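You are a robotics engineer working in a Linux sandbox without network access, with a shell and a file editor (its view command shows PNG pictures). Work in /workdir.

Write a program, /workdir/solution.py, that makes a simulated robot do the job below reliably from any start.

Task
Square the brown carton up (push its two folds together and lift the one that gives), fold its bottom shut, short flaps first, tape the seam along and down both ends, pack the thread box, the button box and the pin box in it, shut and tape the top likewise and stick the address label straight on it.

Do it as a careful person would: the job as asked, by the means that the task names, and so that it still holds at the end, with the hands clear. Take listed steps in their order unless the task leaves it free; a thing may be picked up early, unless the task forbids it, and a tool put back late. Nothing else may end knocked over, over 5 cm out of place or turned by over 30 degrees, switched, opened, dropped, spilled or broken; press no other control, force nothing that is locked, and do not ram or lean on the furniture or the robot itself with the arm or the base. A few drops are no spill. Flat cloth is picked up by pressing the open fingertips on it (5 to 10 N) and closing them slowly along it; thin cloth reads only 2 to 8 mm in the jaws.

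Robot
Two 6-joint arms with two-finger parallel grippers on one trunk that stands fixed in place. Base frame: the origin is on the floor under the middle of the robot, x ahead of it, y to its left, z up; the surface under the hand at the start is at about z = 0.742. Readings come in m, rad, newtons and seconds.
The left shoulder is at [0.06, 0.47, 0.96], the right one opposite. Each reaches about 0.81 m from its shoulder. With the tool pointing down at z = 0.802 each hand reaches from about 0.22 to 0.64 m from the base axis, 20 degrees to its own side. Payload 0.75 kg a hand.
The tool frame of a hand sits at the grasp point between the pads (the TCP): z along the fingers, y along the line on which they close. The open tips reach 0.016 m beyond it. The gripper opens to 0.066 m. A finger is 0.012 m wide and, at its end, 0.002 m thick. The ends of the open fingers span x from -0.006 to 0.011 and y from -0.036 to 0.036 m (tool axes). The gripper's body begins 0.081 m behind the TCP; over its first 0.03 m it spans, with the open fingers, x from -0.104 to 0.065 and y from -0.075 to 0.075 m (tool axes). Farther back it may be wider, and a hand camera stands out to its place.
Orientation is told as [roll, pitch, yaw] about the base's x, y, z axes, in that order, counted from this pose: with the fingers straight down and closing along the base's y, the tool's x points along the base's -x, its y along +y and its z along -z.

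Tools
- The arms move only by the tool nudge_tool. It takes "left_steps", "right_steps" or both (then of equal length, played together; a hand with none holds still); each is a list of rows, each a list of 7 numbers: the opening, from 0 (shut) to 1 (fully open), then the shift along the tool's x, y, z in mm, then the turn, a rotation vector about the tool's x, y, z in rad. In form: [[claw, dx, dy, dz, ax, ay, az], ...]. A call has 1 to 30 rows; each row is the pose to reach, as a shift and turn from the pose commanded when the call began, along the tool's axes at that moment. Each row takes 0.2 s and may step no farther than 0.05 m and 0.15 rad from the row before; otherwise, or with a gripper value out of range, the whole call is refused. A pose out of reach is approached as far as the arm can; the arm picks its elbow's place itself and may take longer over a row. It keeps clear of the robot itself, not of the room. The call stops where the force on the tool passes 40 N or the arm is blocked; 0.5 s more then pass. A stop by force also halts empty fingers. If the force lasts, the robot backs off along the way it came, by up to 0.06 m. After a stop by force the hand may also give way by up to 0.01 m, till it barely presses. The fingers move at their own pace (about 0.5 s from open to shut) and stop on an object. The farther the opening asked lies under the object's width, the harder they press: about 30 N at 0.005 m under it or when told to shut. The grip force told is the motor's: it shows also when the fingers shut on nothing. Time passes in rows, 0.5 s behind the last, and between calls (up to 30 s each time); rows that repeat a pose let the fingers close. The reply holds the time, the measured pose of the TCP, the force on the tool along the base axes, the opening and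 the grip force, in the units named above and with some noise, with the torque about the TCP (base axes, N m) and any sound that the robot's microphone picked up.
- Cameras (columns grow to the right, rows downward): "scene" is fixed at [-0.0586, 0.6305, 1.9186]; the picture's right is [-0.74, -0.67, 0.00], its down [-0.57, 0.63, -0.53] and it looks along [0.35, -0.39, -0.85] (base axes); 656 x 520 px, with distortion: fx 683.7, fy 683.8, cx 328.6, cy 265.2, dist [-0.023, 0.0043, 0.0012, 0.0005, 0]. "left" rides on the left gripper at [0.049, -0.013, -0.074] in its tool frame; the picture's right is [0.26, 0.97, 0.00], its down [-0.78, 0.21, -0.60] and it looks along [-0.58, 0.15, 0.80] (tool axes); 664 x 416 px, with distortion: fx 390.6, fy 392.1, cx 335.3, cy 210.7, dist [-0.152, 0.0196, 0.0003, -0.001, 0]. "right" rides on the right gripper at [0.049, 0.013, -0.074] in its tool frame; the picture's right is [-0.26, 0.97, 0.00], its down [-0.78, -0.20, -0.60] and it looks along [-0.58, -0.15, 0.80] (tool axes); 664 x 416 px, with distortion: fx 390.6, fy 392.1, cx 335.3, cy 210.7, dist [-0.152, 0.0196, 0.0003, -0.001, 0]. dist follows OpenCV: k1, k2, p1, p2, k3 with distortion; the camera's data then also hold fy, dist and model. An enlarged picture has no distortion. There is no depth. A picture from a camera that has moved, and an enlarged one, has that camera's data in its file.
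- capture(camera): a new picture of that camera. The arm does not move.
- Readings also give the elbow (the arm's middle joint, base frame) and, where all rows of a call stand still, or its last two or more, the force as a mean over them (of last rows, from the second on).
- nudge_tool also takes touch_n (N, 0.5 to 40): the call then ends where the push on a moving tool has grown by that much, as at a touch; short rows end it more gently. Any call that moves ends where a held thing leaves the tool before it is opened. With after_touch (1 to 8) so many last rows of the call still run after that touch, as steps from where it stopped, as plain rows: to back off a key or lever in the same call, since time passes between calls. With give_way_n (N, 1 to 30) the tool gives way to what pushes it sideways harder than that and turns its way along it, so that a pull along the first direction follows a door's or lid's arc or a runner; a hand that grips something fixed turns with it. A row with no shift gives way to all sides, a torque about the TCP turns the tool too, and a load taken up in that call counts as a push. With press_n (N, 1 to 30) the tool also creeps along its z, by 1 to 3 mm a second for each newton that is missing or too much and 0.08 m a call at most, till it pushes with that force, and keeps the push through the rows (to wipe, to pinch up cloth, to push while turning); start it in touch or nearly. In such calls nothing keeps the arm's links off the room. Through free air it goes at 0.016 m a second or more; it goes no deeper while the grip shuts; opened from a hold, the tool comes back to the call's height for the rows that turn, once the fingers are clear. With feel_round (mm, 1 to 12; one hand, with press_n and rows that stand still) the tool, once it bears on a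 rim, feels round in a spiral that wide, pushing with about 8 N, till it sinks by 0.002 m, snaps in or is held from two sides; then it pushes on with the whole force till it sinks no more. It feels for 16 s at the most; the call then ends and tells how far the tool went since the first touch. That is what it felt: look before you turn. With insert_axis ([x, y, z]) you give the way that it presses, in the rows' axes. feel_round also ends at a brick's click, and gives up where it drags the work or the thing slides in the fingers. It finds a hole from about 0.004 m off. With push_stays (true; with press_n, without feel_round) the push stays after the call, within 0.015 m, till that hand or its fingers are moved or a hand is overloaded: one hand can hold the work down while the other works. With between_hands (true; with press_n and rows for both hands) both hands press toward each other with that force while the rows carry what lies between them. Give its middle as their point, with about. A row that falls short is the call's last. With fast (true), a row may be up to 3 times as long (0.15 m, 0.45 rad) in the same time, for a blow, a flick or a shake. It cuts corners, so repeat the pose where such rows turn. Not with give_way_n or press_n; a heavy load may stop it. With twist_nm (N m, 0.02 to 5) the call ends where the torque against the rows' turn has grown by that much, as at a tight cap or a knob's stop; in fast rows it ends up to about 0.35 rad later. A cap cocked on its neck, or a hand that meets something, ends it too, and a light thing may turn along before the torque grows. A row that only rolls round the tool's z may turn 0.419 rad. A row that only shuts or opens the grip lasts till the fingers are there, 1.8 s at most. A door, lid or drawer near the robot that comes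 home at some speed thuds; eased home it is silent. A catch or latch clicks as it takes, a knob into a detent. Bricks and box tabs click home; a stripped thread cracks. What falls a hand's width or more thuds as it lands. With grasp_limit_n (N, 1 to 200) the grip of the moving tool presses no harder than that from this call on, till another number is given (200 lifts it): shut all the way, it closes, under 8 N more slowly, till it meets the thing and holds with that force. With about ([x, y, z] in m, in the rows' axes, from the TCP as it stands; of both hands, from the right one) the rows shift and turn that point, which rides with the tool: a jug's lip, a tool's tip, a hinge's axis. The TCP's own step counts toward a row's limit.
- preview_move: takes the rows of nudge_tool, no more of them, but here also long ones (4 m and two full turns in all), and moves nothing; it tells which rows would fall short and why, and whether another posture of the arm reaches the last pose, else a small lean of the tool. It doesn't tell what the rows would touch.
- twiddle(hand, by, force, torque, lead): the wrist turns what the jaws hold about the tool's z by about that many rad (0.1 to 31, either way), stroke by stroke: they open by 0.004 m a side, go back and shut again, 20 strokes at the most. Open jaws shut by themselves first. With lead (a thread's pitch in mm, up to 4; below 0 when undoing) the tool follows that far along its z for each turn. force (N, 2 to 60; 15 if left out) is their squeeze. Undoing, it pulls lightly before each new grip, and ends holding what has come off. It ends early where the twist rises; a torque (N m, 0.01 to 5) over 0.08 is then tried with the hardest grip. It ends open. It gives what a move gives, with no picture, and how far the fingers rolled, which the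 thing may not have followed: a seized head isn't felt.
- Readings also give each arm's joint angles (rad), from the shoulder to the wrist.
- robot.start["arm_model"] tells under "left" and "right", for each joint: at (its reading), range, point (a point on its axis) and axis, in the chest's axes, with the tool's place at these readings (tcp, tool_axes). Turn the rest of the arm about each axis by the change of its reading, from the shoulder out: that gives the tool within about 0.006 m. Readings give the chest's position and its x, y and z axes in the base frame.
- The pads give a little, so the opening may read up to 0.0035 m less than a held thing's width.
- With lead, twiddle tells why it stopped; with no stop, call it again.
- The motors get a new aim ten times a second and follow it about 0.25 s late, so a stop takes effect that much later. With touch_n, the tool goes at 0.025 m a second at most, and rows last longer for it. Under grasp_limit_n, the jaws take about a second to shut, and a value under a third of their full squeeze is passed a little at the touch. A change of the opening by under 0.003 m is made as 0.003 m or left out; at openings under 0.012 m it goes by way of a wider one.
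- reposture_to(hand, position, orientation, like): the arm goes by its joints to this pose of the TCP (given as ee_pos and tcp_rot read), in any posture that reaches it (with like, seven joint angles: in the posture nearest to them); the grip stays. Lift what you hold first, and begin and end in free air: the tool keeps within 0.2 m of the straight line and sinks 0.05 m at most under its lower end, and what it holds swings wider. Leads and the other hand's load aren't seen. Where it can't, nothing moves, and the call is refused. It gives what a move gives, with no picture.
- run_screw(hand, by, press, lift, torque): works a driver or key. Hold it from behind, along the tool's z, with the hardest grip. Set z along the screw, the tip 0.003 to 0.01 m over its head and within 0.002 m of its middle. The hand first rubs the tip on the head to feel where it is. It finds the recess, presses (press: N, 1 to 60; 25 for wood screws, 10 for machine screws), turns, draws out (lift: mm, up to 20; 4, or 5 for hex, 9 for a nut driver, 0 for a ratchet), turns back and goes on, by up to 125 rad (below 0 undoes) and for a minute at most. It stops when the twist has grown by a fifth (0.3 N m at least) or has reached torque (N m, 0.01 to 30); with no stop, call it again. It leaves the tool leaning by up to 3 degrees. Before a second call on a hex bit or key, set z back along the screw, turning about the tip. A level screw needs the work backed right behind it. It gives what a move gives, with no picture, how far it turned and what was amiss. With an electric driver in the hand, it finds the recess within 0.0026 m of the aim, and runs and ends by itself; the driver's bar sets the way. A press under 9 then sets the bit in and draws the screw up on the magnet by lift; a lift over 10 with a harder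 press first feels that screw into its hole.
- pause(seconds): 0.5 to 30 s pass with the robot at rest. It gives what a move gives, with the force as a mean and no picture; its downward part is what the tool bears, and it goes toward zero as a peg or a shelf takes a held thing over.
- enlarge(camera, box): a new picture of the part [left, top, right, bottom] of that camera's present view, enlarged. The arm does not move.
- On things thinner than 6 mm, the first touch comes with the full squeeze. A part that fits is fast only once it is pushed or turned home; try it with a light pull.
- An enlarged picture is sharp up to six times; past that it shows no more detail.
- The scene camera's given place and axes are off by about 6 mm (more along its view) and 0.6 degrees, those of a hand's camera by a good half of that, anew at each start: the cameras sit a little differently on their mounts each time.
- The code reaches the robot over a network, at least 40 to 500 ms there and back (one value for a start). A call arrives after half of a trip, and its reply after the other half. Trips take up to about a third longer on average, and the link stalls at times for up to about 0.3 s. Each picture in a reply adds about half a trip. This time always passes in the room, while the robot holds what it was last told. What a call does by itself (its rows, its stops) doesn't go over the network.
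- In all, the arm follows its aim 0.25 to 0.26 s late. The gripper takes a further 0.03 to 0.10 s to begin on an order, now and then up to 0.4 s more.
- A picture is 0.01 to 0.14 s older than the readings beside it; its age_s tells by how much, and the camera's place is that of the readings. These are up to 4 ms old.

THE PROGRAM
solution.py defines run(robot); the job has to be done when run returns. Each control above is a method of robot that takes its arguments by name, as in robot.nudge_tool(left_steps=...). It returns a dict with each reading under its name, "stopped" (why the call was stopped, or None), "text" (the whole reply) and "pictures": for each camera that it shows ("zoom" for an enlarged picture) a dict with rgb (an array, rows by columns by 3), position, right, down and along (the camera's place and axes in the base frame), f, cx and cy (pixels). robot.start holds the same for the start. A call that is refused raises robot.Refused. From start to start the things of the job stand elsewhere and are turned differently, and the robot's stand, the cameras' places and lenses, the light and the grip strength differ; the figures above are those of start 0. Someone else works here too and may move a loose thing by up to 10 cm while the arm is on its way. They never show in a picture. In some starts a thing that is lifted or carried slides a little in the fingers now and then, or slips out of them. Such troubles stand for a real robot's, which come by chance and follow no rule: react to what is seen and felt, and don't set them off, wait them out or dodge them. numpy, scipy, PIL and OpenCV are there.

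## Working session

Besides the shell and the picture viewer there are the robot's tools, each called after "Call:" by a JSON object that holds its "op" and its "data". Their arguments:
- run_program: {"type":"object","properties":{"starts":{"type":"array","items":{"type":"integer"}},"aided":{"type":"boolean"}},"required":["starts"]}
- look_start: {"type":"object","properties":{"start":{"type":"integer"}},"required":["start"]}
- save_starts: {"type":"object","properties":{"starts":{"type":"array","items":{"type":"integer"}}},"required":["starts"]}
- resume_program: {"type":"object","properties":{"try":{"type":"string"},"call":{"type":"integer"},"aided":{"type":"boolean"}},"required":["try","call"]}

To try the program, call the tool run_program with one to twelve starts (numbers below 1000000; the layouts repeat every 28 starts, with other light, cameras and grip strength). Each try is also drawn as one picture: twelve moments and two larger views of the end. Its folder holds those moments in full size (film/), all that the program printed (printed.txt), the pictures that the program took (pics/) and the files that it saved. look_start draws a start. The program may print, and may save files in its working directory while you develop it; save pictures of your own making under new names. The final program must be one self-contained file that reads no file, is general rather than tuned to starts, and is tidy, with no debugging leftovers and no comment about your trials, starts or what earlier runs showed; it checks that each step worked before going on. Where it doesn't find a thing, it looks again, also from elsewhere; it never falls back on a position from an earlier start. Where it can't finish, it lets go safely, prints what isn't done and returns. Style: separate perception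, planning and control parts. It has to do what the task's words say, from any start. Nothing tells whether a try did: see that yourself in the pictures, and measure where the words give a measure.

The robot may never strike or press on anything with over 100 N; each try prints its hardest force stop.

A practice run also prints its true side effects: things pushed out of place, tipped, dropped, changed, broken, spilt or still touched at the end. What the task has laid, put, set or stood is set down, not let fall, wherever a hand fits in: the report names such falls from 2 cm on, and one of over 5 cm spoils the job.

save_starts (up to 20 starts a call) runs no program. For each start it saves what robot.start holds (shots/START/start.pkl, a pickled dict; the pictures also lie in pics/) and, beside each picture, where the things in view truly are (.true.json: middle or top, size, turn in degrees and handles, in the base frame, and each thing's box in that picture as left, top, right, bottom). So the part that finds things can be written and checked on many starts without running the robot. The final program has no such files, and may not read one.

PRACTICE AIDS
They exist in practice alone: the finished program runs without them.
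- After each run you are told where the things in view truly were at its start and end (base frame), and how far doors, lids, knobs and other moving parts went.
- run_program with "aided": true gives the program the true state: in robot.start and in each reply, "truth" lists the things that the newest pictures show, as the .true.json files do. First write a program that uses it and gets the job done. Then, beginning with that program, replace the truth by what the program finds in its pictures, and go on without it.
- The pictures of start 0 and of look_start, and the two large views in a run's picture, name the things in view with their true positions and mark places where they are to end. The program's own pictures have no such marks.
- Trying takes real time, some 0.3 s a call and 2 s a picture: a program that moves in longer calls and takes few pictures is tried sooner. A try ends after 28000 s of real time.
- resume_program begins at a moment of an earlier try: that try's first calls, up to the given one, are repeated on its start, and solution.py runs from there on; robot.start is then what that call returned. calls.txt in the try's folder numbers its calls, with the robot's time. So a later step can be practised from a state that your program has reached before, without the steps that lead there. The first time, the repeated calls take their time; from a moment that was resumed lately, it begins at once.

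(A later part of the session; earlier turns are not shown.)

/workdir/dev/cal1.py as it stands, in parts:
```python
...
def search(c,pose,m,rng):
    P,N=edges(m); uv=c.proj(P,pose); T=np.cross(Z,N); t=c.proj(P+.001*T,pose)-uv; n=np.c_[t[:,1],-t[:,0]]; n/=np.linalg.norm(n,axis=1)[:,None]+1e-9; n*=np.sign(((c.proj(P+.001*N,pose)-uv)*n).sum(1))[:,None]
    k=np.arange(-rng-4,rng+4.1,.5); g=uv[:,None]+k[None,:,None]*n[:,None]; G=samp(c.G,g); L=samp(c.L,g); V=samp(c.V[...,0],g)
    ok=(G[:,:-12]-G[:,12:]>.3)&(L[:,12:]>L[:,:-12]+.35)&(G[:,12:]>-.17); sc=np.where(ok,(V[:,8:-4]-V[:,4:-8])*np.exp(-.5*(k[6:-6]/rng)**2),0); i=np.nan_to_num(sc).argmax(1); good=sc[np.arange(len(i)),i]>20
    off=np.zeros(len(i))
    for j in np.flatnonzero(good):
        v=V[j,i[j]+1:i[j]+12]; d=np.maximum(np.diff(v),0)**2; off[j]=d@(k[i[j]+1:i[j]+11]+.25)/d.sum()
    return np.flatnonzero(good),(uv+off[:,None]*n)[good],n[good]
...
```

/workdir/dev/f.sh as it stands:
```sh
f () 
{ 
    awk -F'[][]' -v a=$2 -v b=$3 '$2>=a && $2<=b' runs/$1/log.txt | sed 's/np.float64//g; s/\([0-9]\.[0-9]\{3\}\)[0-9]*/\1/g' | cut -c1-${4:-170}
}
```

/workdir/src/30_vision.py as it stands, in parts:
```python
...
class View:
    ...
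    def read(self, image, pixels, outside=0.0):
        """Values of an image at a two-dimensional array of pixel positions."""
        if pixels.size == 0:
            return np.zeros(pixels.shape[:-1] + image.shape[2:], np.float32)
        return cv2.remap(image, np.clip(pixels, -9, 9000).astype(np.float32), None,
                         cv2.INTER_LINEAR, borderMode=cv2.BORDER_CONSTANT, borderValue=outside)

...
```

Call:
{"op": "run_program", "data": {"starts": [136,141,147], "aided": true}}

```text
start 136: the program ran to its end; ended at 821 s after 370 calls; force stops 1, the hardest at 40 N; side effects: pc carton back bottom is still touched; picture: runs/111_start136/film.png
truly, at the start (base frame, m): brown carton middle [0.467, 0.08, 0.744], turned -95.0 degrees; thread box middle [0.459, 0.338, 0.757], turned -37.0 degrees; brown carton inside top [0.425, 0.083, 0.815], turned -95.0 degrees; button box middle [0.512, 0.441, 0.756], turned -15.0 degrees; pin box middle [0.678, 0.293, 0.753], turned 172.0 degrees; address label middle [0.414, -0.247, 0.815], turned -86.0 degrees; brown carton back bottom flap middle [0.372, -0.053, 0.753], turned to 0.0 degrees (shut 90.0, open 0.0); brown carton right bottom flap middle [0.374, -0.083, 0.746], turned to -0.0 degrees (shut 90.0, open 0.0); brown carton front bottom flap middle [0.383, 0.087, 0.744], turned to 0.0 degrees (shut 90.0, open 0.0); brown carton left bottom flap middle [0.39, 0.116, 0.75], turned to 0.0 degrees (shut 90.0, open 0.0); brown carton back wall middle [0.456, -0.06, 0.753], turned to 178.0 degrees (shut 90.0, open 0.0); brown carton left wall middle [0.469, 0.11, 0.75], turned to 2.0 degrees (shut 90.0, open 0.0); brown carton back top flap middle [0.539, -0.066, 0.753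], turned to 0.0 degrees (shut 90.0, open 0.0); label feeder middle [0.447, -0.245, 0.777], turned -86.0 degrees; brown carton right top flap middle [0.533, -0.096, 0.746], turned to -0.0 degrees (shut 90.0, open 0.0); brown carton front top flap middle [0.551, 0.073, 0.744], turned to 0.0 degrees (shut 90.0, open 0.0)
truly, at the end (base frame, m): brown carton middle [0.36, 0.075, 0.758], turned -90.0 degrees; thread box middle [0.547, 0.531, 0.757], turned -7.0 degrees; button box middle [0.546, 0.429, 0.756], turned -14.0 degrees; pin box middle [0.678, 0.293, 0.753], turned 172.0 degrees; address label middle [0.414, -0.247, 0.815], turned -86.0 degrees; brown carton back top flap middle [0.316, 0.068, 0.918], turned to 0.2 degrees (shut 90.0, open 0.0); brown carton left top flap middle [0.365, 0.174, 0.866], turned to 0.0 degrees (shut 90.0, open 0.0); brown carton back wall middle [0.258, 0.069, 0.859], turned to 92.7 degrees (shut 90.0, open 0.0); brown carton left wall middle [0.309, 0.174, 0.808], turned to 87.3 degrees (shut 90.0, open 0.0); brown carton right top flap middle [0.365, -0.03, 0.865], turned to -0.0 degrees (shut 90.0, open 0.0); brown carton front top flap middle [0.418, 0.075, 0.818], turned to 0.9 degrees (shut 90.0, open 0.0); brown carton right wall middle [0.309, -0.03, 0.808], turned to 87.3 degrees (shut 90.0, open 0.0); brown carton left bottom flap middle [0.26, 0.151, 0.757], turned to 40.4 degrees (shut 90.0, open 0.0); brown carton back bottom flap middle [0.199, 0.069, 0.798], turned to 0.8 degrees (shut 90.0, open 0.0); brown carton right bottom flap middle [0.271, 0.005, 0.772], turned to 76.9 degrees (shut 90.0, open 0.0); brown carton front bottom flap middle [0.302, 0.075, 0.698], turned to -0.1 degrees (shut 90.0, open 0.0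)
truly, parts that move: brown carton back bottom flap turns from 90 (shut) to 0 (open) degrees: 0 at the start, -3.9 to 0.8 on the way, 0.8 at the end; brown carton right bottom flap turns from 90 (shut) to 0 (open) degrees: -0 at the start, -0 to 140.7 on the way, 76.9 at the end; brown carton front bottom flap turns from 90 (shut) to 0 (open) degrees: 0 at the start, -0.1 to 0 on the way, -0.1 at the end; brown carton left bottom flap turns from 90 (shut) to 0 (open) degrees: 0 at the start, -3.3 to 131.6 on the way, 40.4 at the end; brown carton back wall turns from 90 (shut) to 0 (open) degrees: 178 at the start, 45 to 178 on the way, 92.7 at the end; brown carton left wall turns from 90 (shut) to 0 (open) degrees: 2 at the start, 2 to 135 on the way, 87.3 at the end; brown carton back top flap turns from 90 (shut) to 0 (open) degrees: 0 at the start, 0 to 13.9 on the way, 0.2 at the end; brown carton right top flap turns from 90 (shut) to 0 (open) degrees: -0 at the start, -0 to -0 on the way, -0 at the end

start 141: the program ran to its end; ended at 239 s after 126 calls; force stops 0; side effects: none; picture: runs/111_start141/film.png
truly, at the start (base frame, m): brown carton middle [0.384, 0.123, 0.744], turned -104.0 degrees; thread box middle [0.326, 0.539, 0.757], turned 129.0 degrees; brown carton inside top [0.343, 0.133, 0.815], turned -104.0 degrees; button box middle [0.416, 0.381, 0.756], turned -155.0 degrees; pin box middle [0.548, 0.357, 0.753], turned -104.0 degrees; address label middle [0.345, -0.204, 0.815], turned -103.0 degrees; brown carton back bottom flap middle [0.27, 0.007, 0.753], turned to 0.0 degrees (shut 90.0, open 0.0); brown carton back wall middle [0.351, -0.013, 0.753], turned to 178.0 degrees (shut 90.0, open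 0.0); brown carton back top flap middle [0.433, -0.032, 0.753], turned to 0.0 degrees (shut 90.0, open 0.0); brown carton front bottom flap middle [0.303, 0.143, 0.744], turned to 0.0 degrees (shut 90.0, open 0.0); brown carton left bottom flap middle [0.314, 0.171, 0.75], turned to 0.0 degrees (shut 90.0, open 0.0); brown carton left wall middle [0.391, 0.153, 0.75], turned to 2.0 degrees (shut 90.0, open 0.0); label feeder middle [0.377, -0.211, 0.777], turned -103.0 degrees; brown carton front top flap middle [0.466, 0.103, 0.744], turned to 0.0 degrees (shut 90.0, open 0.0); brown carton left top flap middle [0.469, 0.134, 0.75], turned to 0.0 degrees (shut 90.0, open 0.0); blue tape gun middle [0.557, -0.272, 0.769], turned 83.0 degrees
truly, at the end (base frame, m): brown carton middle [0.384, 0.123, 0.744], turned -104.0 degrees; thread box middle [0.519, 0.59, 0.757], turned 128.0 degrees; brown carton inside top [0.343, 0.133, 0.815], turned -104.0 degrees; button box middle [0.595, 0.465, 0.756], turned -155.0 degrees; pin box middle [0.644, 0.233, 0.753], turned -125.0 degrees; address label middle [0.345, -0.204, 0.815], turned -103.0 degrees; carton leaflet middle [0.809, 0.217, 0.873], turned -88.0 degrees; brown carton left top flap middle [0.469, 0.134, 0.75], turned to 0.0 degrees (shut 90.0, open 0.0); brown carton front top flap middle [0.466, 0.103, 0.744], turned to 0.0 degrees (shut 90.0, open 0.0); brown carton back bottom flap middle [0.27, 0.007, 0.753], turned to 0.0 degrees (shut 90.0, open 0.0); brown carton left wall middle [0.391, 0.153, 0.75], turned to 2.0 degrees (shut 90.0, open 0.0); brown carton back wall middle [0.351, -0.013, 0.753], turned to 178.0 degrees (shut 90.0, open 0.0); label feeder middle [0.377, -0.211, 0.777], turned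 -103.0 degrees; brown carton right top flap middle [0.422, -0.061, 0.746], turned to -0.0 degrees (shut 90.0, open 0.0); brown carton back top flap middle [0.433, -0.032, 0.753], turned to 0.0 degrees (shut 90.0, open 0.0); brown carton front bottom flap middle [0.303, 0.143, 0.744], turned to 0.0 degrees (shut 90.0, open 0.0)
truly, parts that move: brown carton back bottom flap turns from 90 (shut) to 0 (open) degrees: 0 at the start, 0 to 0 on the way, 0 at the end; brown carton back wall turns from 90 (shut) to 0 (open) degrees: 178 at the start, 178 to 178 on the way, 178 at the end; brown carton back top flap turns from 90 (shut) to 0 (open) degrees: 0 at the start, 0 to 0 on the way, 0 at the end; brown carton front bottom flap turns from 90 (shut) to 0 (open) degrees: 0 at the start, 0 to 0 on the way, 0 at the end; brown carton left bottom flap turns from 90 (shut) to 0 (open) degrees: 0 at the start, 0 to 0 on the way, 0 at the end; brown carton left wall turns from 90 (shut) to 0 (open) degrees: 2 at the start, 2 to 2 on the way, 2 at the end; brown carton front top flap turns from 90 (shut) to 0 (open) degrees: 0 at the start, 0 to 0 on the way, 0 at the end; brown carton left top flap turns from 90 (shut) to 0 (open) degrees: 0 at the start, 0 to 0 on the way, 0 at the end

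start 147: the program ran to its end; ended at 287 s after 123 calls; force stops 0; side effects: none; picture: runs/111_start147/film.png
truly, at the start (base frame, m): brown carton middle [0.465, 0.108, 0.744], turned -94.0 degrees; thread box middle [0.414, 0.337, 0.757], turned 65.0 degrees; brown carton inside top [0.423, 0.111, 0.815], turned -94.0 degrees; button box middle [0.624, 0.407, 0.756], turned 104.0 degrees; pin box middle [0.518, 0.317, 0.753], turned -51.0 degrees; address label middle [0.455, -0.252, 0.815], turned -69.0 degrees; brown carton back bottom flap middle [0.372, -0.026, 0.753], turned to 0.0 degrees (shut 90.0, open 0.0); brown carton left bottom flap middle [0.387, 0.144, 0.75], turned to 0.0 degrees (shut 90.0, open 0.0); brown carton back wall middle [0.456, -0.031, 0.753], turned to 178.0 degrees (shut 90.0, open 0.0); brown carton front bottom flap middle [0.381, 0.114, 0.744], turned to 0.0 degrees (shut 90.0, open 0.0); brown carton left wall middle [0.467, 0.138, 0.75], turned to 2.0 degrees (shut 90.0, open 0.0); brown carton back top flap middle [0.54, -0.037, 0.753], turned to 0.0 degrees (shut 90.0, open 0.0); brown carton left top flap middle [0.547, 0.133, 0.75], turned to 0.0 degrees (shut 90.0, open 0.0); label feeder middle [0.486, -0.24, 0.777], turned -69.0 degrees; brown carton front top flap middle [0.549, 0.103, 0.744], turned to 0.0 degrees (shut 90.0, open 0.0)
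truly, at the end (base frame, m): brown carton middle [0.465, 0.108, 0.744], turned -94.0 degrees; thread box middle [0.414, 0.337, 0.757], turned 65.0 degrees; brown carton inside top [0.423, 0.111, 0.815], turned -94.0 degrees; button box middle [0.601, 0.482, 0.756], turned 103.0 degrees; pin box middle [0.651, 0.267, 0.763], turned -83.0 degrees; address label middle [0.455, -0.252, 0.815], turned -69.0 degrees; brown carton left top flap middle [0.547, 0.133, 0.75], turned to 0.0 degrees (shut 90.0, open 0.0); carton leaflet middle [0.852, 0.194, 0.873], turned -102.0 degrees; brown carton front top flap middle [0.549, 0.103, 0.744], turned to 0.0 degrees (shut 90.0, open 0.0); brown carton left wall middle [0.467, 0.138, 0.75], turned to 2.0 degrees (shut 90.0, open 0.0); label feeder middle [0.486, -0.24, 0.777], turned -69.0 degrees; blue tape gun middle [0.703, -0.328, 0.769], turned 102.0 degrees; brown carton left bottom flap middle [0.387, 0.144, 0.75], turned to 0.0 degrees (shut 90.0, open 0.0); brown carton front bottom flap middle [0.381, 0.114, 0.744], turned to 0.0 degrees (shut 90.0, open 0.0); brown carton back top flap middle [0.54, -0.037, 0.753], turned to 0.0 degrees (shut 90.0, open 0.0); brown carton back wall middle [0.456, -0.031, 0.753], turned to 178.0 degrees (shut 90.0, open 0.0)
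truly, parts that move: brown carton back bottom flap turns from 90 (shut) to 0 (open) degrees: 0 at the start, 0 to 0 on the way, 0 at the end; brown carton left bottom flap turns from 90 (shut) to 0 (open) degrees: 0 at the start, 0 to 0 on the way, 0 at the end; brown carton back wall turns from 90 (shut) to 0 (open) degrees: 178 at the start, 178 to 178 on the way, 178 at the end; brown carton front bottom flap turns from 90 (shut) to 0 (open) degrees: 0 at the start, 0 to 0 on the way, 0 at the end; brown carton left wall turns from 90 (shut) to 0 (open) degrees: 2 at the start, 2 to 2 on the way, 2 at the end; brown carton back top flap turns from 90 (shut) to 0 (open) degrees: 0 at the start, 0 to 0 on the way, 0 at the end; brown carton left top flap turns from 90 (shut) to 0 (open) degrees: 0 at the start, 0 to 0 on the way, 0 at the end; brown carton front top flap turns from 90 (shut) to 0 (open) degrees: 0 at the start, 0 to 0 on the way, 0 at the end
```

```bash
cd /workdir; . dev/f.sh; f 111_start136 60 400 200 | grep -v "recognise\|errors" | head -90; for r in 111_start141 111_start147; do echo == $r; f $r 60 400 170 | grep -v "errors\|recognise\|CKPT"; done
```

```text
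[66] CKPT 1 t=169 real=115 cpu=6
[66] lay out [0.467 0.083 0.745] -94.593 [0.46  0.22  0.745] -90.0 [(7.764), (0.089)]
[66] box cost button box 0.0
[84] lay out [0.467 0.083 0.745] -94.593 [0.46  0.22  0.745] -90.0 [(7.764), (0.089)]
[84] box cost thread box 0.0
[99] lay out [0.467 0.083 0.745] -94.593 [0.46  0.22  0.745] -90.0 [(7.764), (0.089)]
[116] lay out [0.467 0.214 0.745] -88.875 [0.46  0.22  0.745] -90.0 [(0.216), (0.089)]
[141] prise 12.0 0.341 0.005
[142] prise 14.0 0.341 0.005
[152] track [0.466 0.207 0.815] -91 [82.  1. -2. -2. -1.] 0.92
[152]    true (array([0.466, 0.205, 0.815]), -90.0) lw=82 rw=82 ([0.466, 0.215, 0.744], -90.0, 0)
[152] CKPT 2 t=366 real=279 cpu=18
[159] track [0.465 0.207 0.815] -90 [82.  1. -2. -3.  5.] 0.78
[159]    true (array([0.466, 0.205, 0.815]), -90.0) lw=82 rw=82 ([0.466, 0.215, 0.744], -90.0, 0)
[179] spot [ 0.461 -0.031  0.861] -33 1.0 0.76
[186] track [ 0.459 -0.032  0.861] -34 [81. -0. -1.  0.  0.] 0.74
[186]    true (array([ 0.46 , -0.033,  0.861]), -34.0) lw=81 rw=81 ([0.412, -0.086, 0.861], -34.0, 90)
[186] CKPT 3 t=433 real=329 cpu=22
[186] closing place [ 0.459 -0.032  0.861] -34 [ 0.47  -0.055  0.861] -33 1.55 0.91
[193] track [ 0.461 -0.032  0.861] -34 [82. -1. -0.  1.  0.] 0.8
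[193]    true (array([ 0.46 , -0.033,  0.861]), -34.0) lw=81 rw=81 ([0.412, -0.086, 0.861], -34.0, 90)
[207] track [ 0.475 -0.05   0.861] -27 [84. -1. -0.  0. -0.] 0.77
[207]    true (array([ 0.476, -0.052,  0.861]), -27.0) lbf=-1 lw=84 rw=84 ([0.437, -0.112, 0.861], -27.0, 90)
[207] closing place [ 0.475 -0.05   0.861] -27 [ 0.47  -0.055  0.861] -33 1.64 0.91
[207] fold 0.119
[212] track [ 0.476 -0.05   0.861] -27 [85. -2. -1.  0. -1.] 0.77
[212]    true (array([ 0.476, -0.052,  0.861]), -27.0) Ktf=2 lbf=-1 lw=84 rw=84 ([0.437, -0.112, 0.861], -27.0, 90)
[216] lag [2, 2]
[217] lag [5, 1]
[218] lag [5, 3]
[219] lag [8, 1]
[220] lag [6, 5]
[221] lag [29, 7]
[222] lag [42, 6]
[223] Trying again, as a hand was held up.
[230] spot [ 0.489 -0.044  0.861] -34 1.0 0.56
[235] track [ 0.488 -0.045  0.861] -35 [89. -1. 31.  0. 67.] 0.76
[235]    true (array([ 0.489, -0.047,  0.861]), -35.0) ftf=1 lbf=69 lw=89 rbf=33 rw=89 ([0.446, -0.105, 0.861], -35.0, 90)
[235] closing place [ 0.488 -0.045  0.861] -35 [ 0.47  -0.055  0.861] -33 1.42 0.91
[240] track [ 0.488 -0.045  0.861] -36 [89. -2. 32.  1. 66.] 0.74
[240]    true (array([ 0.489, -0.047,  0.861]), -35.0) ftf=1 lbf=69 lw=89 rbf=33 rw=89 ([0.446, -0.105, 0.861], -35.0, 90)
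[255] track [ 0.462 -0.054  0.861] -35 [88. -1. 32. -1. 67.] 0.76
[255]    true (array([ 0.463, -0.056,  0.861]), -35.0) Kbf=-1 ftf=1 lbf=69 lw=88 rbf=33 rw=88 ([0.42, -0.114, 0.861], -35.0, 90)
[255] closing place [ 0.462 -0.054  0.861] -35 [ 0.47  -0.055  0.861] -33 1.09 0.91
[255] fold 0.012
[261] track [ 0.464 -0.054  0.861] -35 [89. -2. 31. -0. 69.] 0.75
[261]    true (array([ 0.463, -0.056,  0.861]), -35.0) Kbf=-1 lbf=69 lw=88 rbf=33 rw=88 ([0.42, -0.114, 0.861], -35.0, 90)
[265] lag [2, 4]
[266] lag [1, 3]
[267] lag [14, 4]
[268] lag [10, 5]
[269] lag [8, 5]
[270] lag [11, 5]
[277] track [ 0.465 -0.057  0.861] -35 [88. -1. 53. -1. 68.] 0.78
[277]    true (array([ 0.466, -0.059,  0.861]), -35.0) Kbf=-1 Ktf=1 lbf=69 lw=88 rbf=55 rw=88 ([0.422, -0.116, 0.861], -35.0, 90)
[277] fold 1.950
[282] track [ 0.467 -0.057  0.861] -36 [89. -2. 53. -0. 69.] 0.8
[282]    true (array([ 0.466, -0.059,  0.861]), -35.0) Kbf=-1 Ktf=1 lbf=69 lw=88 rbf=55 rw=88 ([0.422, -0.116, 0.861], -35.0, 90)
[286] lag [44, 14]
[287] !! stopped in row 4 (right hand): the force on the tool passed its limit at 40 N (the readings are from after the stop) (hand on the other arm); the commanded pose is now the measured one
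[287] STOP stopped in row 4 (right hand): the force |r [504 -42 970] e[0 0 0] r[0 0 0] F[-10  -6  -5] g46 |l [471   2 963] e[0 0 0] r[0 0 0] F[ 14 -14   4] g46
[288] Trying again, as a hand was held up.
[295] spot [ 0.464 -0.052  0.861] -38 1.0 0.83
[302] track [ 0.464 -0.054  0.861] -38 [88. -1. 53. -1. 67.] 0.77
[302]    true (array([ 0.465, -0.055,  0.861]), -38.0) Kbf=-1 lbf=69 lw=88 rbf=55 rw=88 ([0.419, -0.11, 0.861], -38.0, 90)
[302] fold 1.994
[307] track [ 0.466 -0.053  0.861] -38 [89. -2. 52. -1. 68.] 0.8
[307]    true (array([ 0.465, -0.055,  0.861]), -38.0) Kbf=-1 Ktf=1 lbf=69 lw=88 rbf=55 rw=88 ([0.419, -0.11, 0.861], -38.0, 90)
[311] lag [14, 3]
[312] lag [13, 4]
[313] lag [22, 2]
[314] lag [23, 3]
[315] lag [22, 3]
[316] lag [25, 11]
[317] lag [22, 9]
[318] lag [27, 19]
[319] lag [51, 26]
[320] Trying again, as a hand was held up.
[327] spot [0.509 0.056 0.861] -52 1.0 0.38
[332] track [0.357 0.026 0.861] -90 [93. 51. 28. 56. 70.] 0.3
[332]    true (array([0.309, 0.072, 0.808]), -90.0) ftf=1 lbf=40 lw=87 rbf=77 rw=87 ([0.36, 0.075, 0.758], -90.0, 46)
[333] spot [0.322 0.072 0.861] -63 1.0 0.21
[338] track [0.346 0.006 0.861] -78 [12.  0. 17. 74. 68.] 0.2
[338]    true (array([0.309, 0.072, 0.808]), -90.0) ftf=1 lbf=40 lw=87 rbf=77 rw=87 ([0.36, 0.075, 0.758], -90.0, 46)
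[339] spot [0.332 0.059 0.861] -144 1.0 0.31
[344] track [0.246 0.058 0.861] -124 [  7.  85.  87. -22.  72.] 0.21
[344]    true (array([0.309, 0.072, 0.808]), -90.0) ftf=1 lbf=40 lw=87 rbf=77 rw=87 ([0.36, 0.075, 0.758], -90.0, 46)
[345] spot [0.33  0.058 0.861] -144 1.0 0.32
[345] Trying again, as the carton does not look as it should.
[352] spot [0.33  0.056 0.861] -143 1.0 0.33
== 111_start141
[74] push out thread box [0.193 0.051 0.   ] 0.04
[81]   now [0.517 0.591 0.757] wanted [0.518 0.59  0.757]
[81] box cost thread box 0.0
[86]   came True [0.517 0.592 0.757] wanted [0.517 0.592 0.757] 129
[86] box cost thread box 0.0
[91]   came True [0.517 0.592 0.757] wanted [0.517 0.592 0.757] 129
[91] push out button box [0.18  0.088 0.   ] 0.04
[98]   now [0.593 0.467 0.756] wanted [0.593 0.471 0.756]
[98] box cost button box 0.02
[104]   came True [0.593 0.467 0.756] wanted [0.593 0.467 0.756] 25
[104] box cost button box 0.02
[109]   came True [0.593 0.467 0.756] wanted [0.592 0.467 0.756] 25
[109] push out pin box [ 0.097 -0.128  0.   ] 0.0
[116]   now [0.643 0.235 0.753] wanted [0.643 0.231 0.753]
[116] box cost pin box 0.29
[121]   came True [0.643 0.235 0.753] wanted [0.643 0.235 0.753] 55
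[121] box cost pin box 0.28
[126]   came True [0.643 0.235 0.753] wanted [0.643 0.235 0.753] 55
== 111_start147
[64] push out button box [0.168 0.109 0.   ] 0.857
[71]   now [0.747 0.478 0.756] wanted [0.795 0.509 0.756]
[71] box cost button box inf
[78]   came False [0.603 0.477 0.756] wanted [0.598 0.478 0.756] 103
[78] box cost button box 0.0
[83]   came True [0.604 0.477 0.756] wanted [0.604 0.477 0.756] 103
[83] push out pin box [ 0.189 -0.065  0.   ] 0.284
[90]   now [0.709 0.25  0.753] wanted [0.708 0.248 0.753]
[90] box cost pin box inf
[118]   came False [0.653 0.26  0.762] wanted [0.597 0.278 0.753] 97
[118] box cost pin box 0.05
[123]   came True [0.653 0.26  0.762] wanted [0.653 0.26  0.762] 97
```

View /workdir/runs/111_start136/film.png

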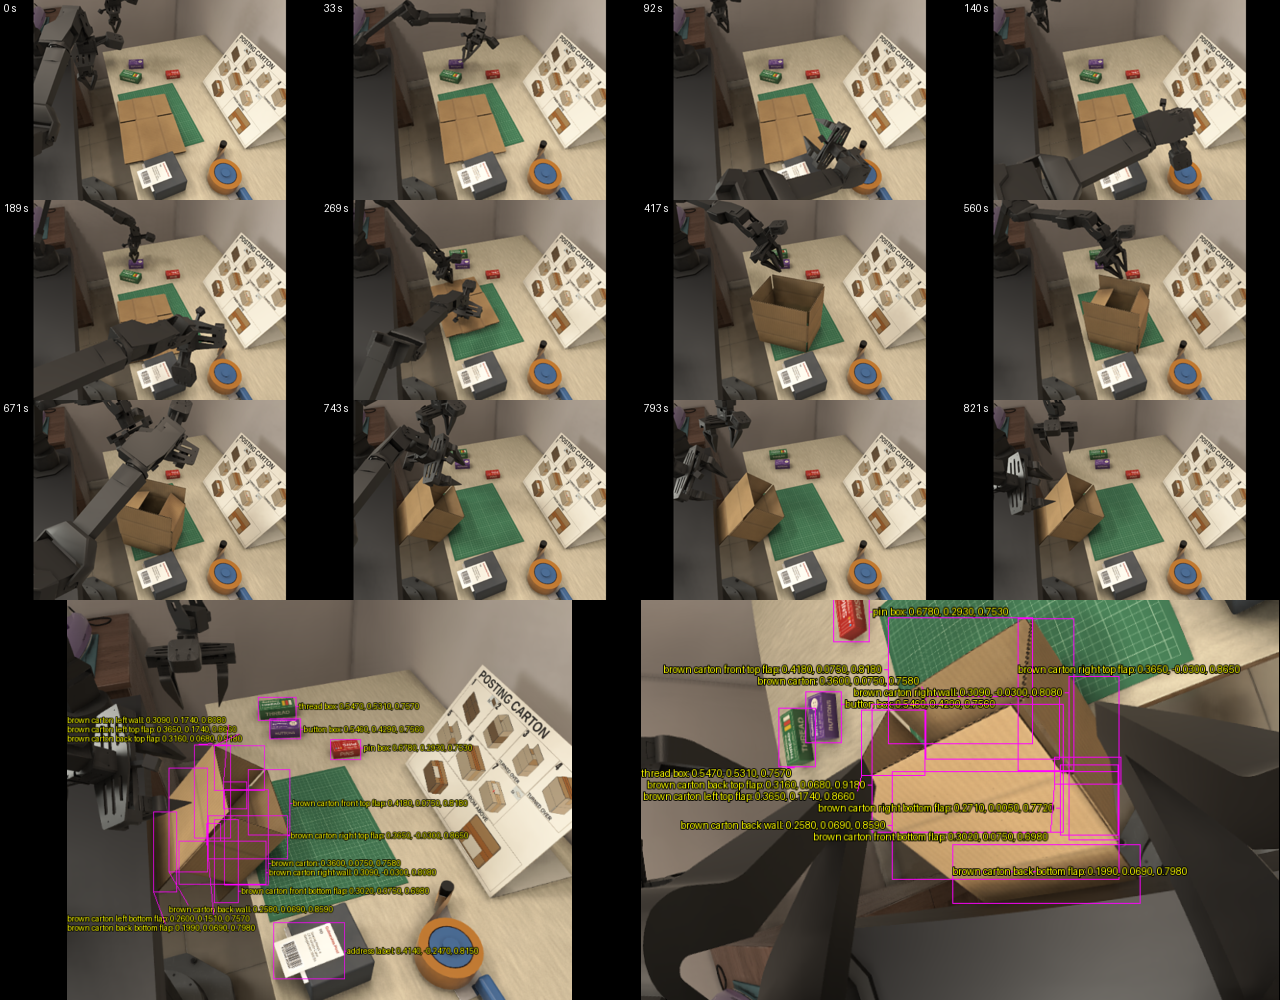

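```bash
cd /workdir; sed -n 1,95p src/56_paths2.py; for d in runs/097_* runs/103_* runs/108_*; do python3 - $d <<'E'
import re,sys
L=open(sys.argv[1]+'/log.txt').read().split('\n'); out=[]; cur=None
for l in L:
    m=re.search(r'\] fold ([\d.]+)',l)
    if m: cur=[f'{float(m.group(1)):.1f}:']; out.append(cur)
    m=re.search(r'lag \[(\d+), (\d+)\]',l)
    if m and cur is not None: cur.append((int(m.group(1)),int(m.group(2))))
print(sys.argv[1][5:].replace('_start','/'),' | '.join(f"{c[0]}{len(c)-1}st {max(a for a,b in c[1:])},{max(b for a,b in c[1:])}" for c in out if len(c)>1))
E
done
```

```text
# ---- turning the standing carton ----

def turning_paths(carton, target):
    """Ways in which the left hand can pinch an upright flap and draw the carton along by it."""
    short = carton.joints[UPPER + NEAR_END] < 15
    out = -X if short else Y
    hinge = ((LENGTH if short else WIDTH) + CARD) / 2 * out - short * SHORT_FLAP_DROP * Z
    for lean, roll in itertools.product((0, 12, 24, 36), (-90, 90)):
        path = []
        for share in np.linspace(0, 1, 9):
            axes = glide(carton, target, min(1.3 * share, 1)).R
            top = carton.top + share ** 2 * (target.top - carton.top)
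            point = top + axes @ (hinge + 0.029 * blend(Z, out, share ** 2 * lean))
            R = aimed(heading(-axes @ out), share ** 2 * lean, roll)
            path.append(Goal(point, within_reach(LEFT, point, R, ZERO), 0.7, ZERO))
        above = path[0].p + 0.075 * Z
        yield [path[0]._replace(p=above, R=within_reach(LEFT, above, path[0].R, ZERO))] + path


# ---- folding flaps: the flap's angle, the fingertip's radius, tilt, opening and force ----

SHORT_FOLD = ((-12, 0.088, 22, 0.7, 0), (-16, 0.055, 22, 0.7, 0), (0, 0.053, 22, 0.7, 0),
              (20, 0.053, 22, 0.7, 4), (45, 0.052, 22, 0.7, 5), (70, 0.05, 22, 0.5, 4),
              (90, 0.046, 22, 0.2, 4), (115, 0.042, 20, 0, 5), (135, 0.04, 15, 0, 5),
              (160, 0.036, 12, 0, 6))
SHORT_RETURN = ((135, 0.04, 15, 0, 3), (110, 0.04, 20, 0, 0), (80, 0.04, 22, 0, 0),
                (45, 0.06, 22, 0, 0), (20, 0.11, 22, 0, 0))
LONG_FOLD = ((-10, 0.095, 30, 0.7, 0), (-16, 0.052, 30, 0.7, 0), (0, 0.05, 30, 0.7, 0),
             (25, 0.05, 30, 0.7, 4), (45, 0.05, 35, 0.5, 5), (70, 0.048, 38, 0.3, 5),
             (92, 0.045, 38, 0.1, 6))
LONG_RETURN = ((70, 0.048, 38, 0.1, 2), (40, 0.05, 35, 0.1, 0), (10, 0.08, 35, 0.1, 0))
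BRACING = ((-12, 0.088, 22, 0.7, 0), (20, -0.016, 22, 0.7, 0),
           *((0, -0.014, 22, 0.7, force) for force in (1, 3, 3, 2, 1)),
           (20, -0.016, 22, 0.7, 0), (-12, 0.088, 22, 0.7, 0))


def on_flap(side, hinge, inward, lean, angle, radius, tilt, grip, force):
    """The fingers astride a flap, with the pad of the outer one on it."""
    R = turn(inward, lean) @ aimed(heading(inward), tilt, -90 if side == LEFT else 90)
    pad = vec(0.003, -JAW / 2 * grip * np.sign(R[:, 1] @ inward), TIP)
    normal = blend(inward, -Z, angle)
    point = hinge + radius * blend(Z, inward, angle) - 0.002 * normal
    R = within_reach(side, point, R, pad)
    return Goal(point - R @ pad, R, grip, force * normal)


def from_rest(stages, rest):
    """The stages of a fold for a flap that already stands at the angle rest."""
    rest -= np.clip(rest, -6, 3)
    return [(angle + rest if angle < 0 else max(angle, rest), *more) for angle, *more in stages]


def folding_stages(carton, short):
    """Each hand's stages of folding a pair of flaps, and how many of them come before the return.

    The two pushes balance as long as the flaps stand alike. If one is far ahead, its hand braces
    the wall instead, while the other flap catches up.
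    """
    fold, back = (SHORT_FOLD, SHORT_RETURN) if short else (LONG_FOLD, LONG_RETURN)
    rests = dict(zip((RIGHT, LEFT), carton.joints[list(SHORT_FLAPS if short else LONG_FLAPS)]))
    behind, ahead = sorted(SIDES, key=rests.get)
    if rests[behind] < min(rests[ahead] - 15, 38):
        count = len(BRACING) - 2
        return {ahead: BRACING, behind: from_rest(fold[:count] + back[-2:], rests[behind])}, count
    return {side: from_rest(fold + back, rests[side]) for side in SIDES}, len(fold)


def flap_paths(side, carton, short, stages):
    """Paths on which a hand can go through the stages at its flap."""
    sign = 1 if side == LEFT else -1
    if short:
        inward, across = sign * carton.u, blend(carton.u, carton.v, carton.corner_angle)
        middle = carton.top - (LENGTH + CARD) / 2 * inward - SHORT_FLAP_DROP * Z
        hinges = [middle + aside * across for aside in (0.02, 0.035, 0.005)]
        leans = (0, -11, 11) if side == LEFT else (-11, 0, -22)
    else:
        inward = -sign * carton.v
        hinges = [carton.top - (WIDTH + CARD) / 2 * inward]
        leans = (-22, -11, -33, 0) if side == LEFT else (0, 11, -11)
    for flatter, hinge, lean in itertools.product((0, 13), hinges, leans):
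        yield [on_flap(side, hinge, inward, lean, angle, radius, tilt + flatter * (angle < 100),
                       grip, force) for angle, radius, tilt, grip, force in stages]


def folding_paths(carton, short, obstacles):
    """Paths on which both hands fold a pair of flaps, where their return begins, their strain."""
    paths, (stages, count) = {}, folding_stages(carton, short)
    if short:
        blocks = carton.blocks()
        obstacles = obstacles.plus([blocks[3 + flap]._replace(half=blocks[3 + flap].half - 0.014)
                                    for flap in LONG_FLAPS])
    for side in (RIGHT, LEFT):
        paths[side] = easiest(side, flap_paths(side, carton, short, stages[side]), obstacles,
                              beside=paths.get(RIGHT))[0]
    return paths, count, strain(paths, obstacles)
097/0 0.0:9st 13,8 | 0.0:6st 4,20 | 0.0:9st 13,15 | 0.1:6st 6,10
097/1 0.0:9st 14,10 | 0.0:6st 7,15 | 0.0:9st 17,16 | 0.0:6st 8,12
097/10 0.0:9st 16,10 | 0.0:6st 4,15 | 0.0:9st 17,14 | 0.1:6st 8,11
097/12 0.0:9st 14,11 | 0.0:6st 4,15 | 0.0:9st 16,16 | 0.1:6st 7,13
097/13 0.0:9st 12,8 | 3.7:5st 4,32 | 0.0:6st 8,8 | 0.0:9st 15,16 | 0.0:6st 8,13
097/15 0.0:9st 17,15 | 0.0:6st 4,21 | 0.0:6st 6,8 | 0.0:9st 17,15 | 0.0:6st 9,20
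097/16 0.1:9st 16,11 | 0.0:6st 7,14 | 0.0:9st 14,17 | 0.1:6st 10,11
097/18 0.0:9st 9,9 | 0.0:6st 6,14
097/21 0.0:9st 13,14 | 0.0:6st 4,26 | 0.0:6st 5,10 | 0.0:9st 18,13 | 0.0:6st 10,19
097/24 0.0:9st 12,10 | 0.0:6st 5,20 | 0.0:9st 14,15 | 0.0:6st 8,15
097/25 0.0:9st 12,8 | 0.0:6st 9,15 | 0.0:9st 14,14 | 0.0:6st 10,22
097/7 0.0:9st 18,8 | 0.0:6st 6,15 | 0.0:9st 13,16 | 0.0:6st 10,15
103/57 0.0:9st 12,11 | 6.2:6st 7,15 | 0.0:9st 17,18 | 0.0:5st 9,34 | 0.0:6st 12,11
103/58 0.1:9st 14,12 | 0.1:6st 9,13 | 0.0:9st 17,14 | 0.1:6st 7,12
103/59 0.1:9st 14,10 | 0.0:6st 6,11 | 0.0:9st 14,17 | 0.0:6st 10,17
103/63 0.0:9st 16,9 | 0.0:6st 4,19 | 0.0:9st 14,16 | 0.0:6st 11,18
103/64 0.0:9st 16,6 | 0.0:6st 6,17 | 0.0:9st 18,16 | 0.0:6st 10,16
103/66 0.0:9st 15,12 | 0.0:6st 5,15 | 0.0:9st 16,16 | 0.0:6st 6,13
103/69 0.0:9st 11,8 | 0.0:5st 2,34 | 0.0:6st 10,6 | 0.0:9st 13,15 | 0.0:6st 7,12
103/70 0.0:9st 16,10 | 0.0:6st 8,15 | 0.0:9st 18,17 | 0.0:6st 10,10
103/71 0.0:9st 12,11 | 0.0:6st 4,20 | 0.0:6st 6,9 | 0.0:9st 15,14 | 0.0:6st 9,20
103/73 0.0:9st 12,7 | 0.0:6st 5,15 | 0.0:9st 15,16 | 0.0:6st 9,11
103/74 0.0:9st 9,10 | 0.0:6st 6,17 | 2.9:9st 14,16 | 0.0:6st 9,15
103/75 0.0:9st 10,8 | 0.0:6st 6,14 | 0.0:9st 14,15 | 0.1:6st 8,10
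108/100 1.1:9st 15,10 | 0.0:5st 3,35 | 0.0:6st 9,12 | 0.0:9st 16,16 | 0.0:6st 7,16
108/104 0.1:9st 13,9 | 0.0:6st 6,15 | 0.0:9st 13,14 | 0.1:6st 8,13
108/105 0.1:9st 13,11 | 0.0:6st 7,16 | 0.0:9st 16,16 | 0.0:6st 9,15
108/106 0.0:9st 11,10 | 2.9:5st 4,32 | 0.0:6st 9,9 | 0.0:9st 15,14 | 0.1:6st 8,12
108/107 0.0:9st 15,10 | 0.0:6st 7,14 | 0.0:9st 13,14 | 0.0:6st 8,16
108/84 0.0:9st 12,9 | 0.0:6st 5,12 | 0.0:9st 14,15 | 0.1:6st 6,19
108/88 0.0:9st 12,12 | 0.0:6st 7,16 | 0.1:9st 18,17 | 0.0:6st 8,22
108/89 0.0:9st 16,9 | 5.1:6st 6,16 | 0.0:9st 16,16 | 0.0:6st 9,12
108/90 0.0:9st 16,11 | 0.0:6st 5,14 | 0.0:9st 17,18 | 0.0:6st 6,13
108/93 0.0:9st 11,11 | 2.4:6st 4,21 | 0.0:6st 6,9 | 0.0:9st 15,15 | 0.1:6st 9,14
108/95 0.0:9st 10,8 | 0.0:6st 6,16 | 1.4:9st 15,14 | 0.0:6st 6,13
108/96 0.0:9st 13,11 | 0.0:6st 6,17 | 0.0:9st 14,16 | 0.1:6st 6,13
```

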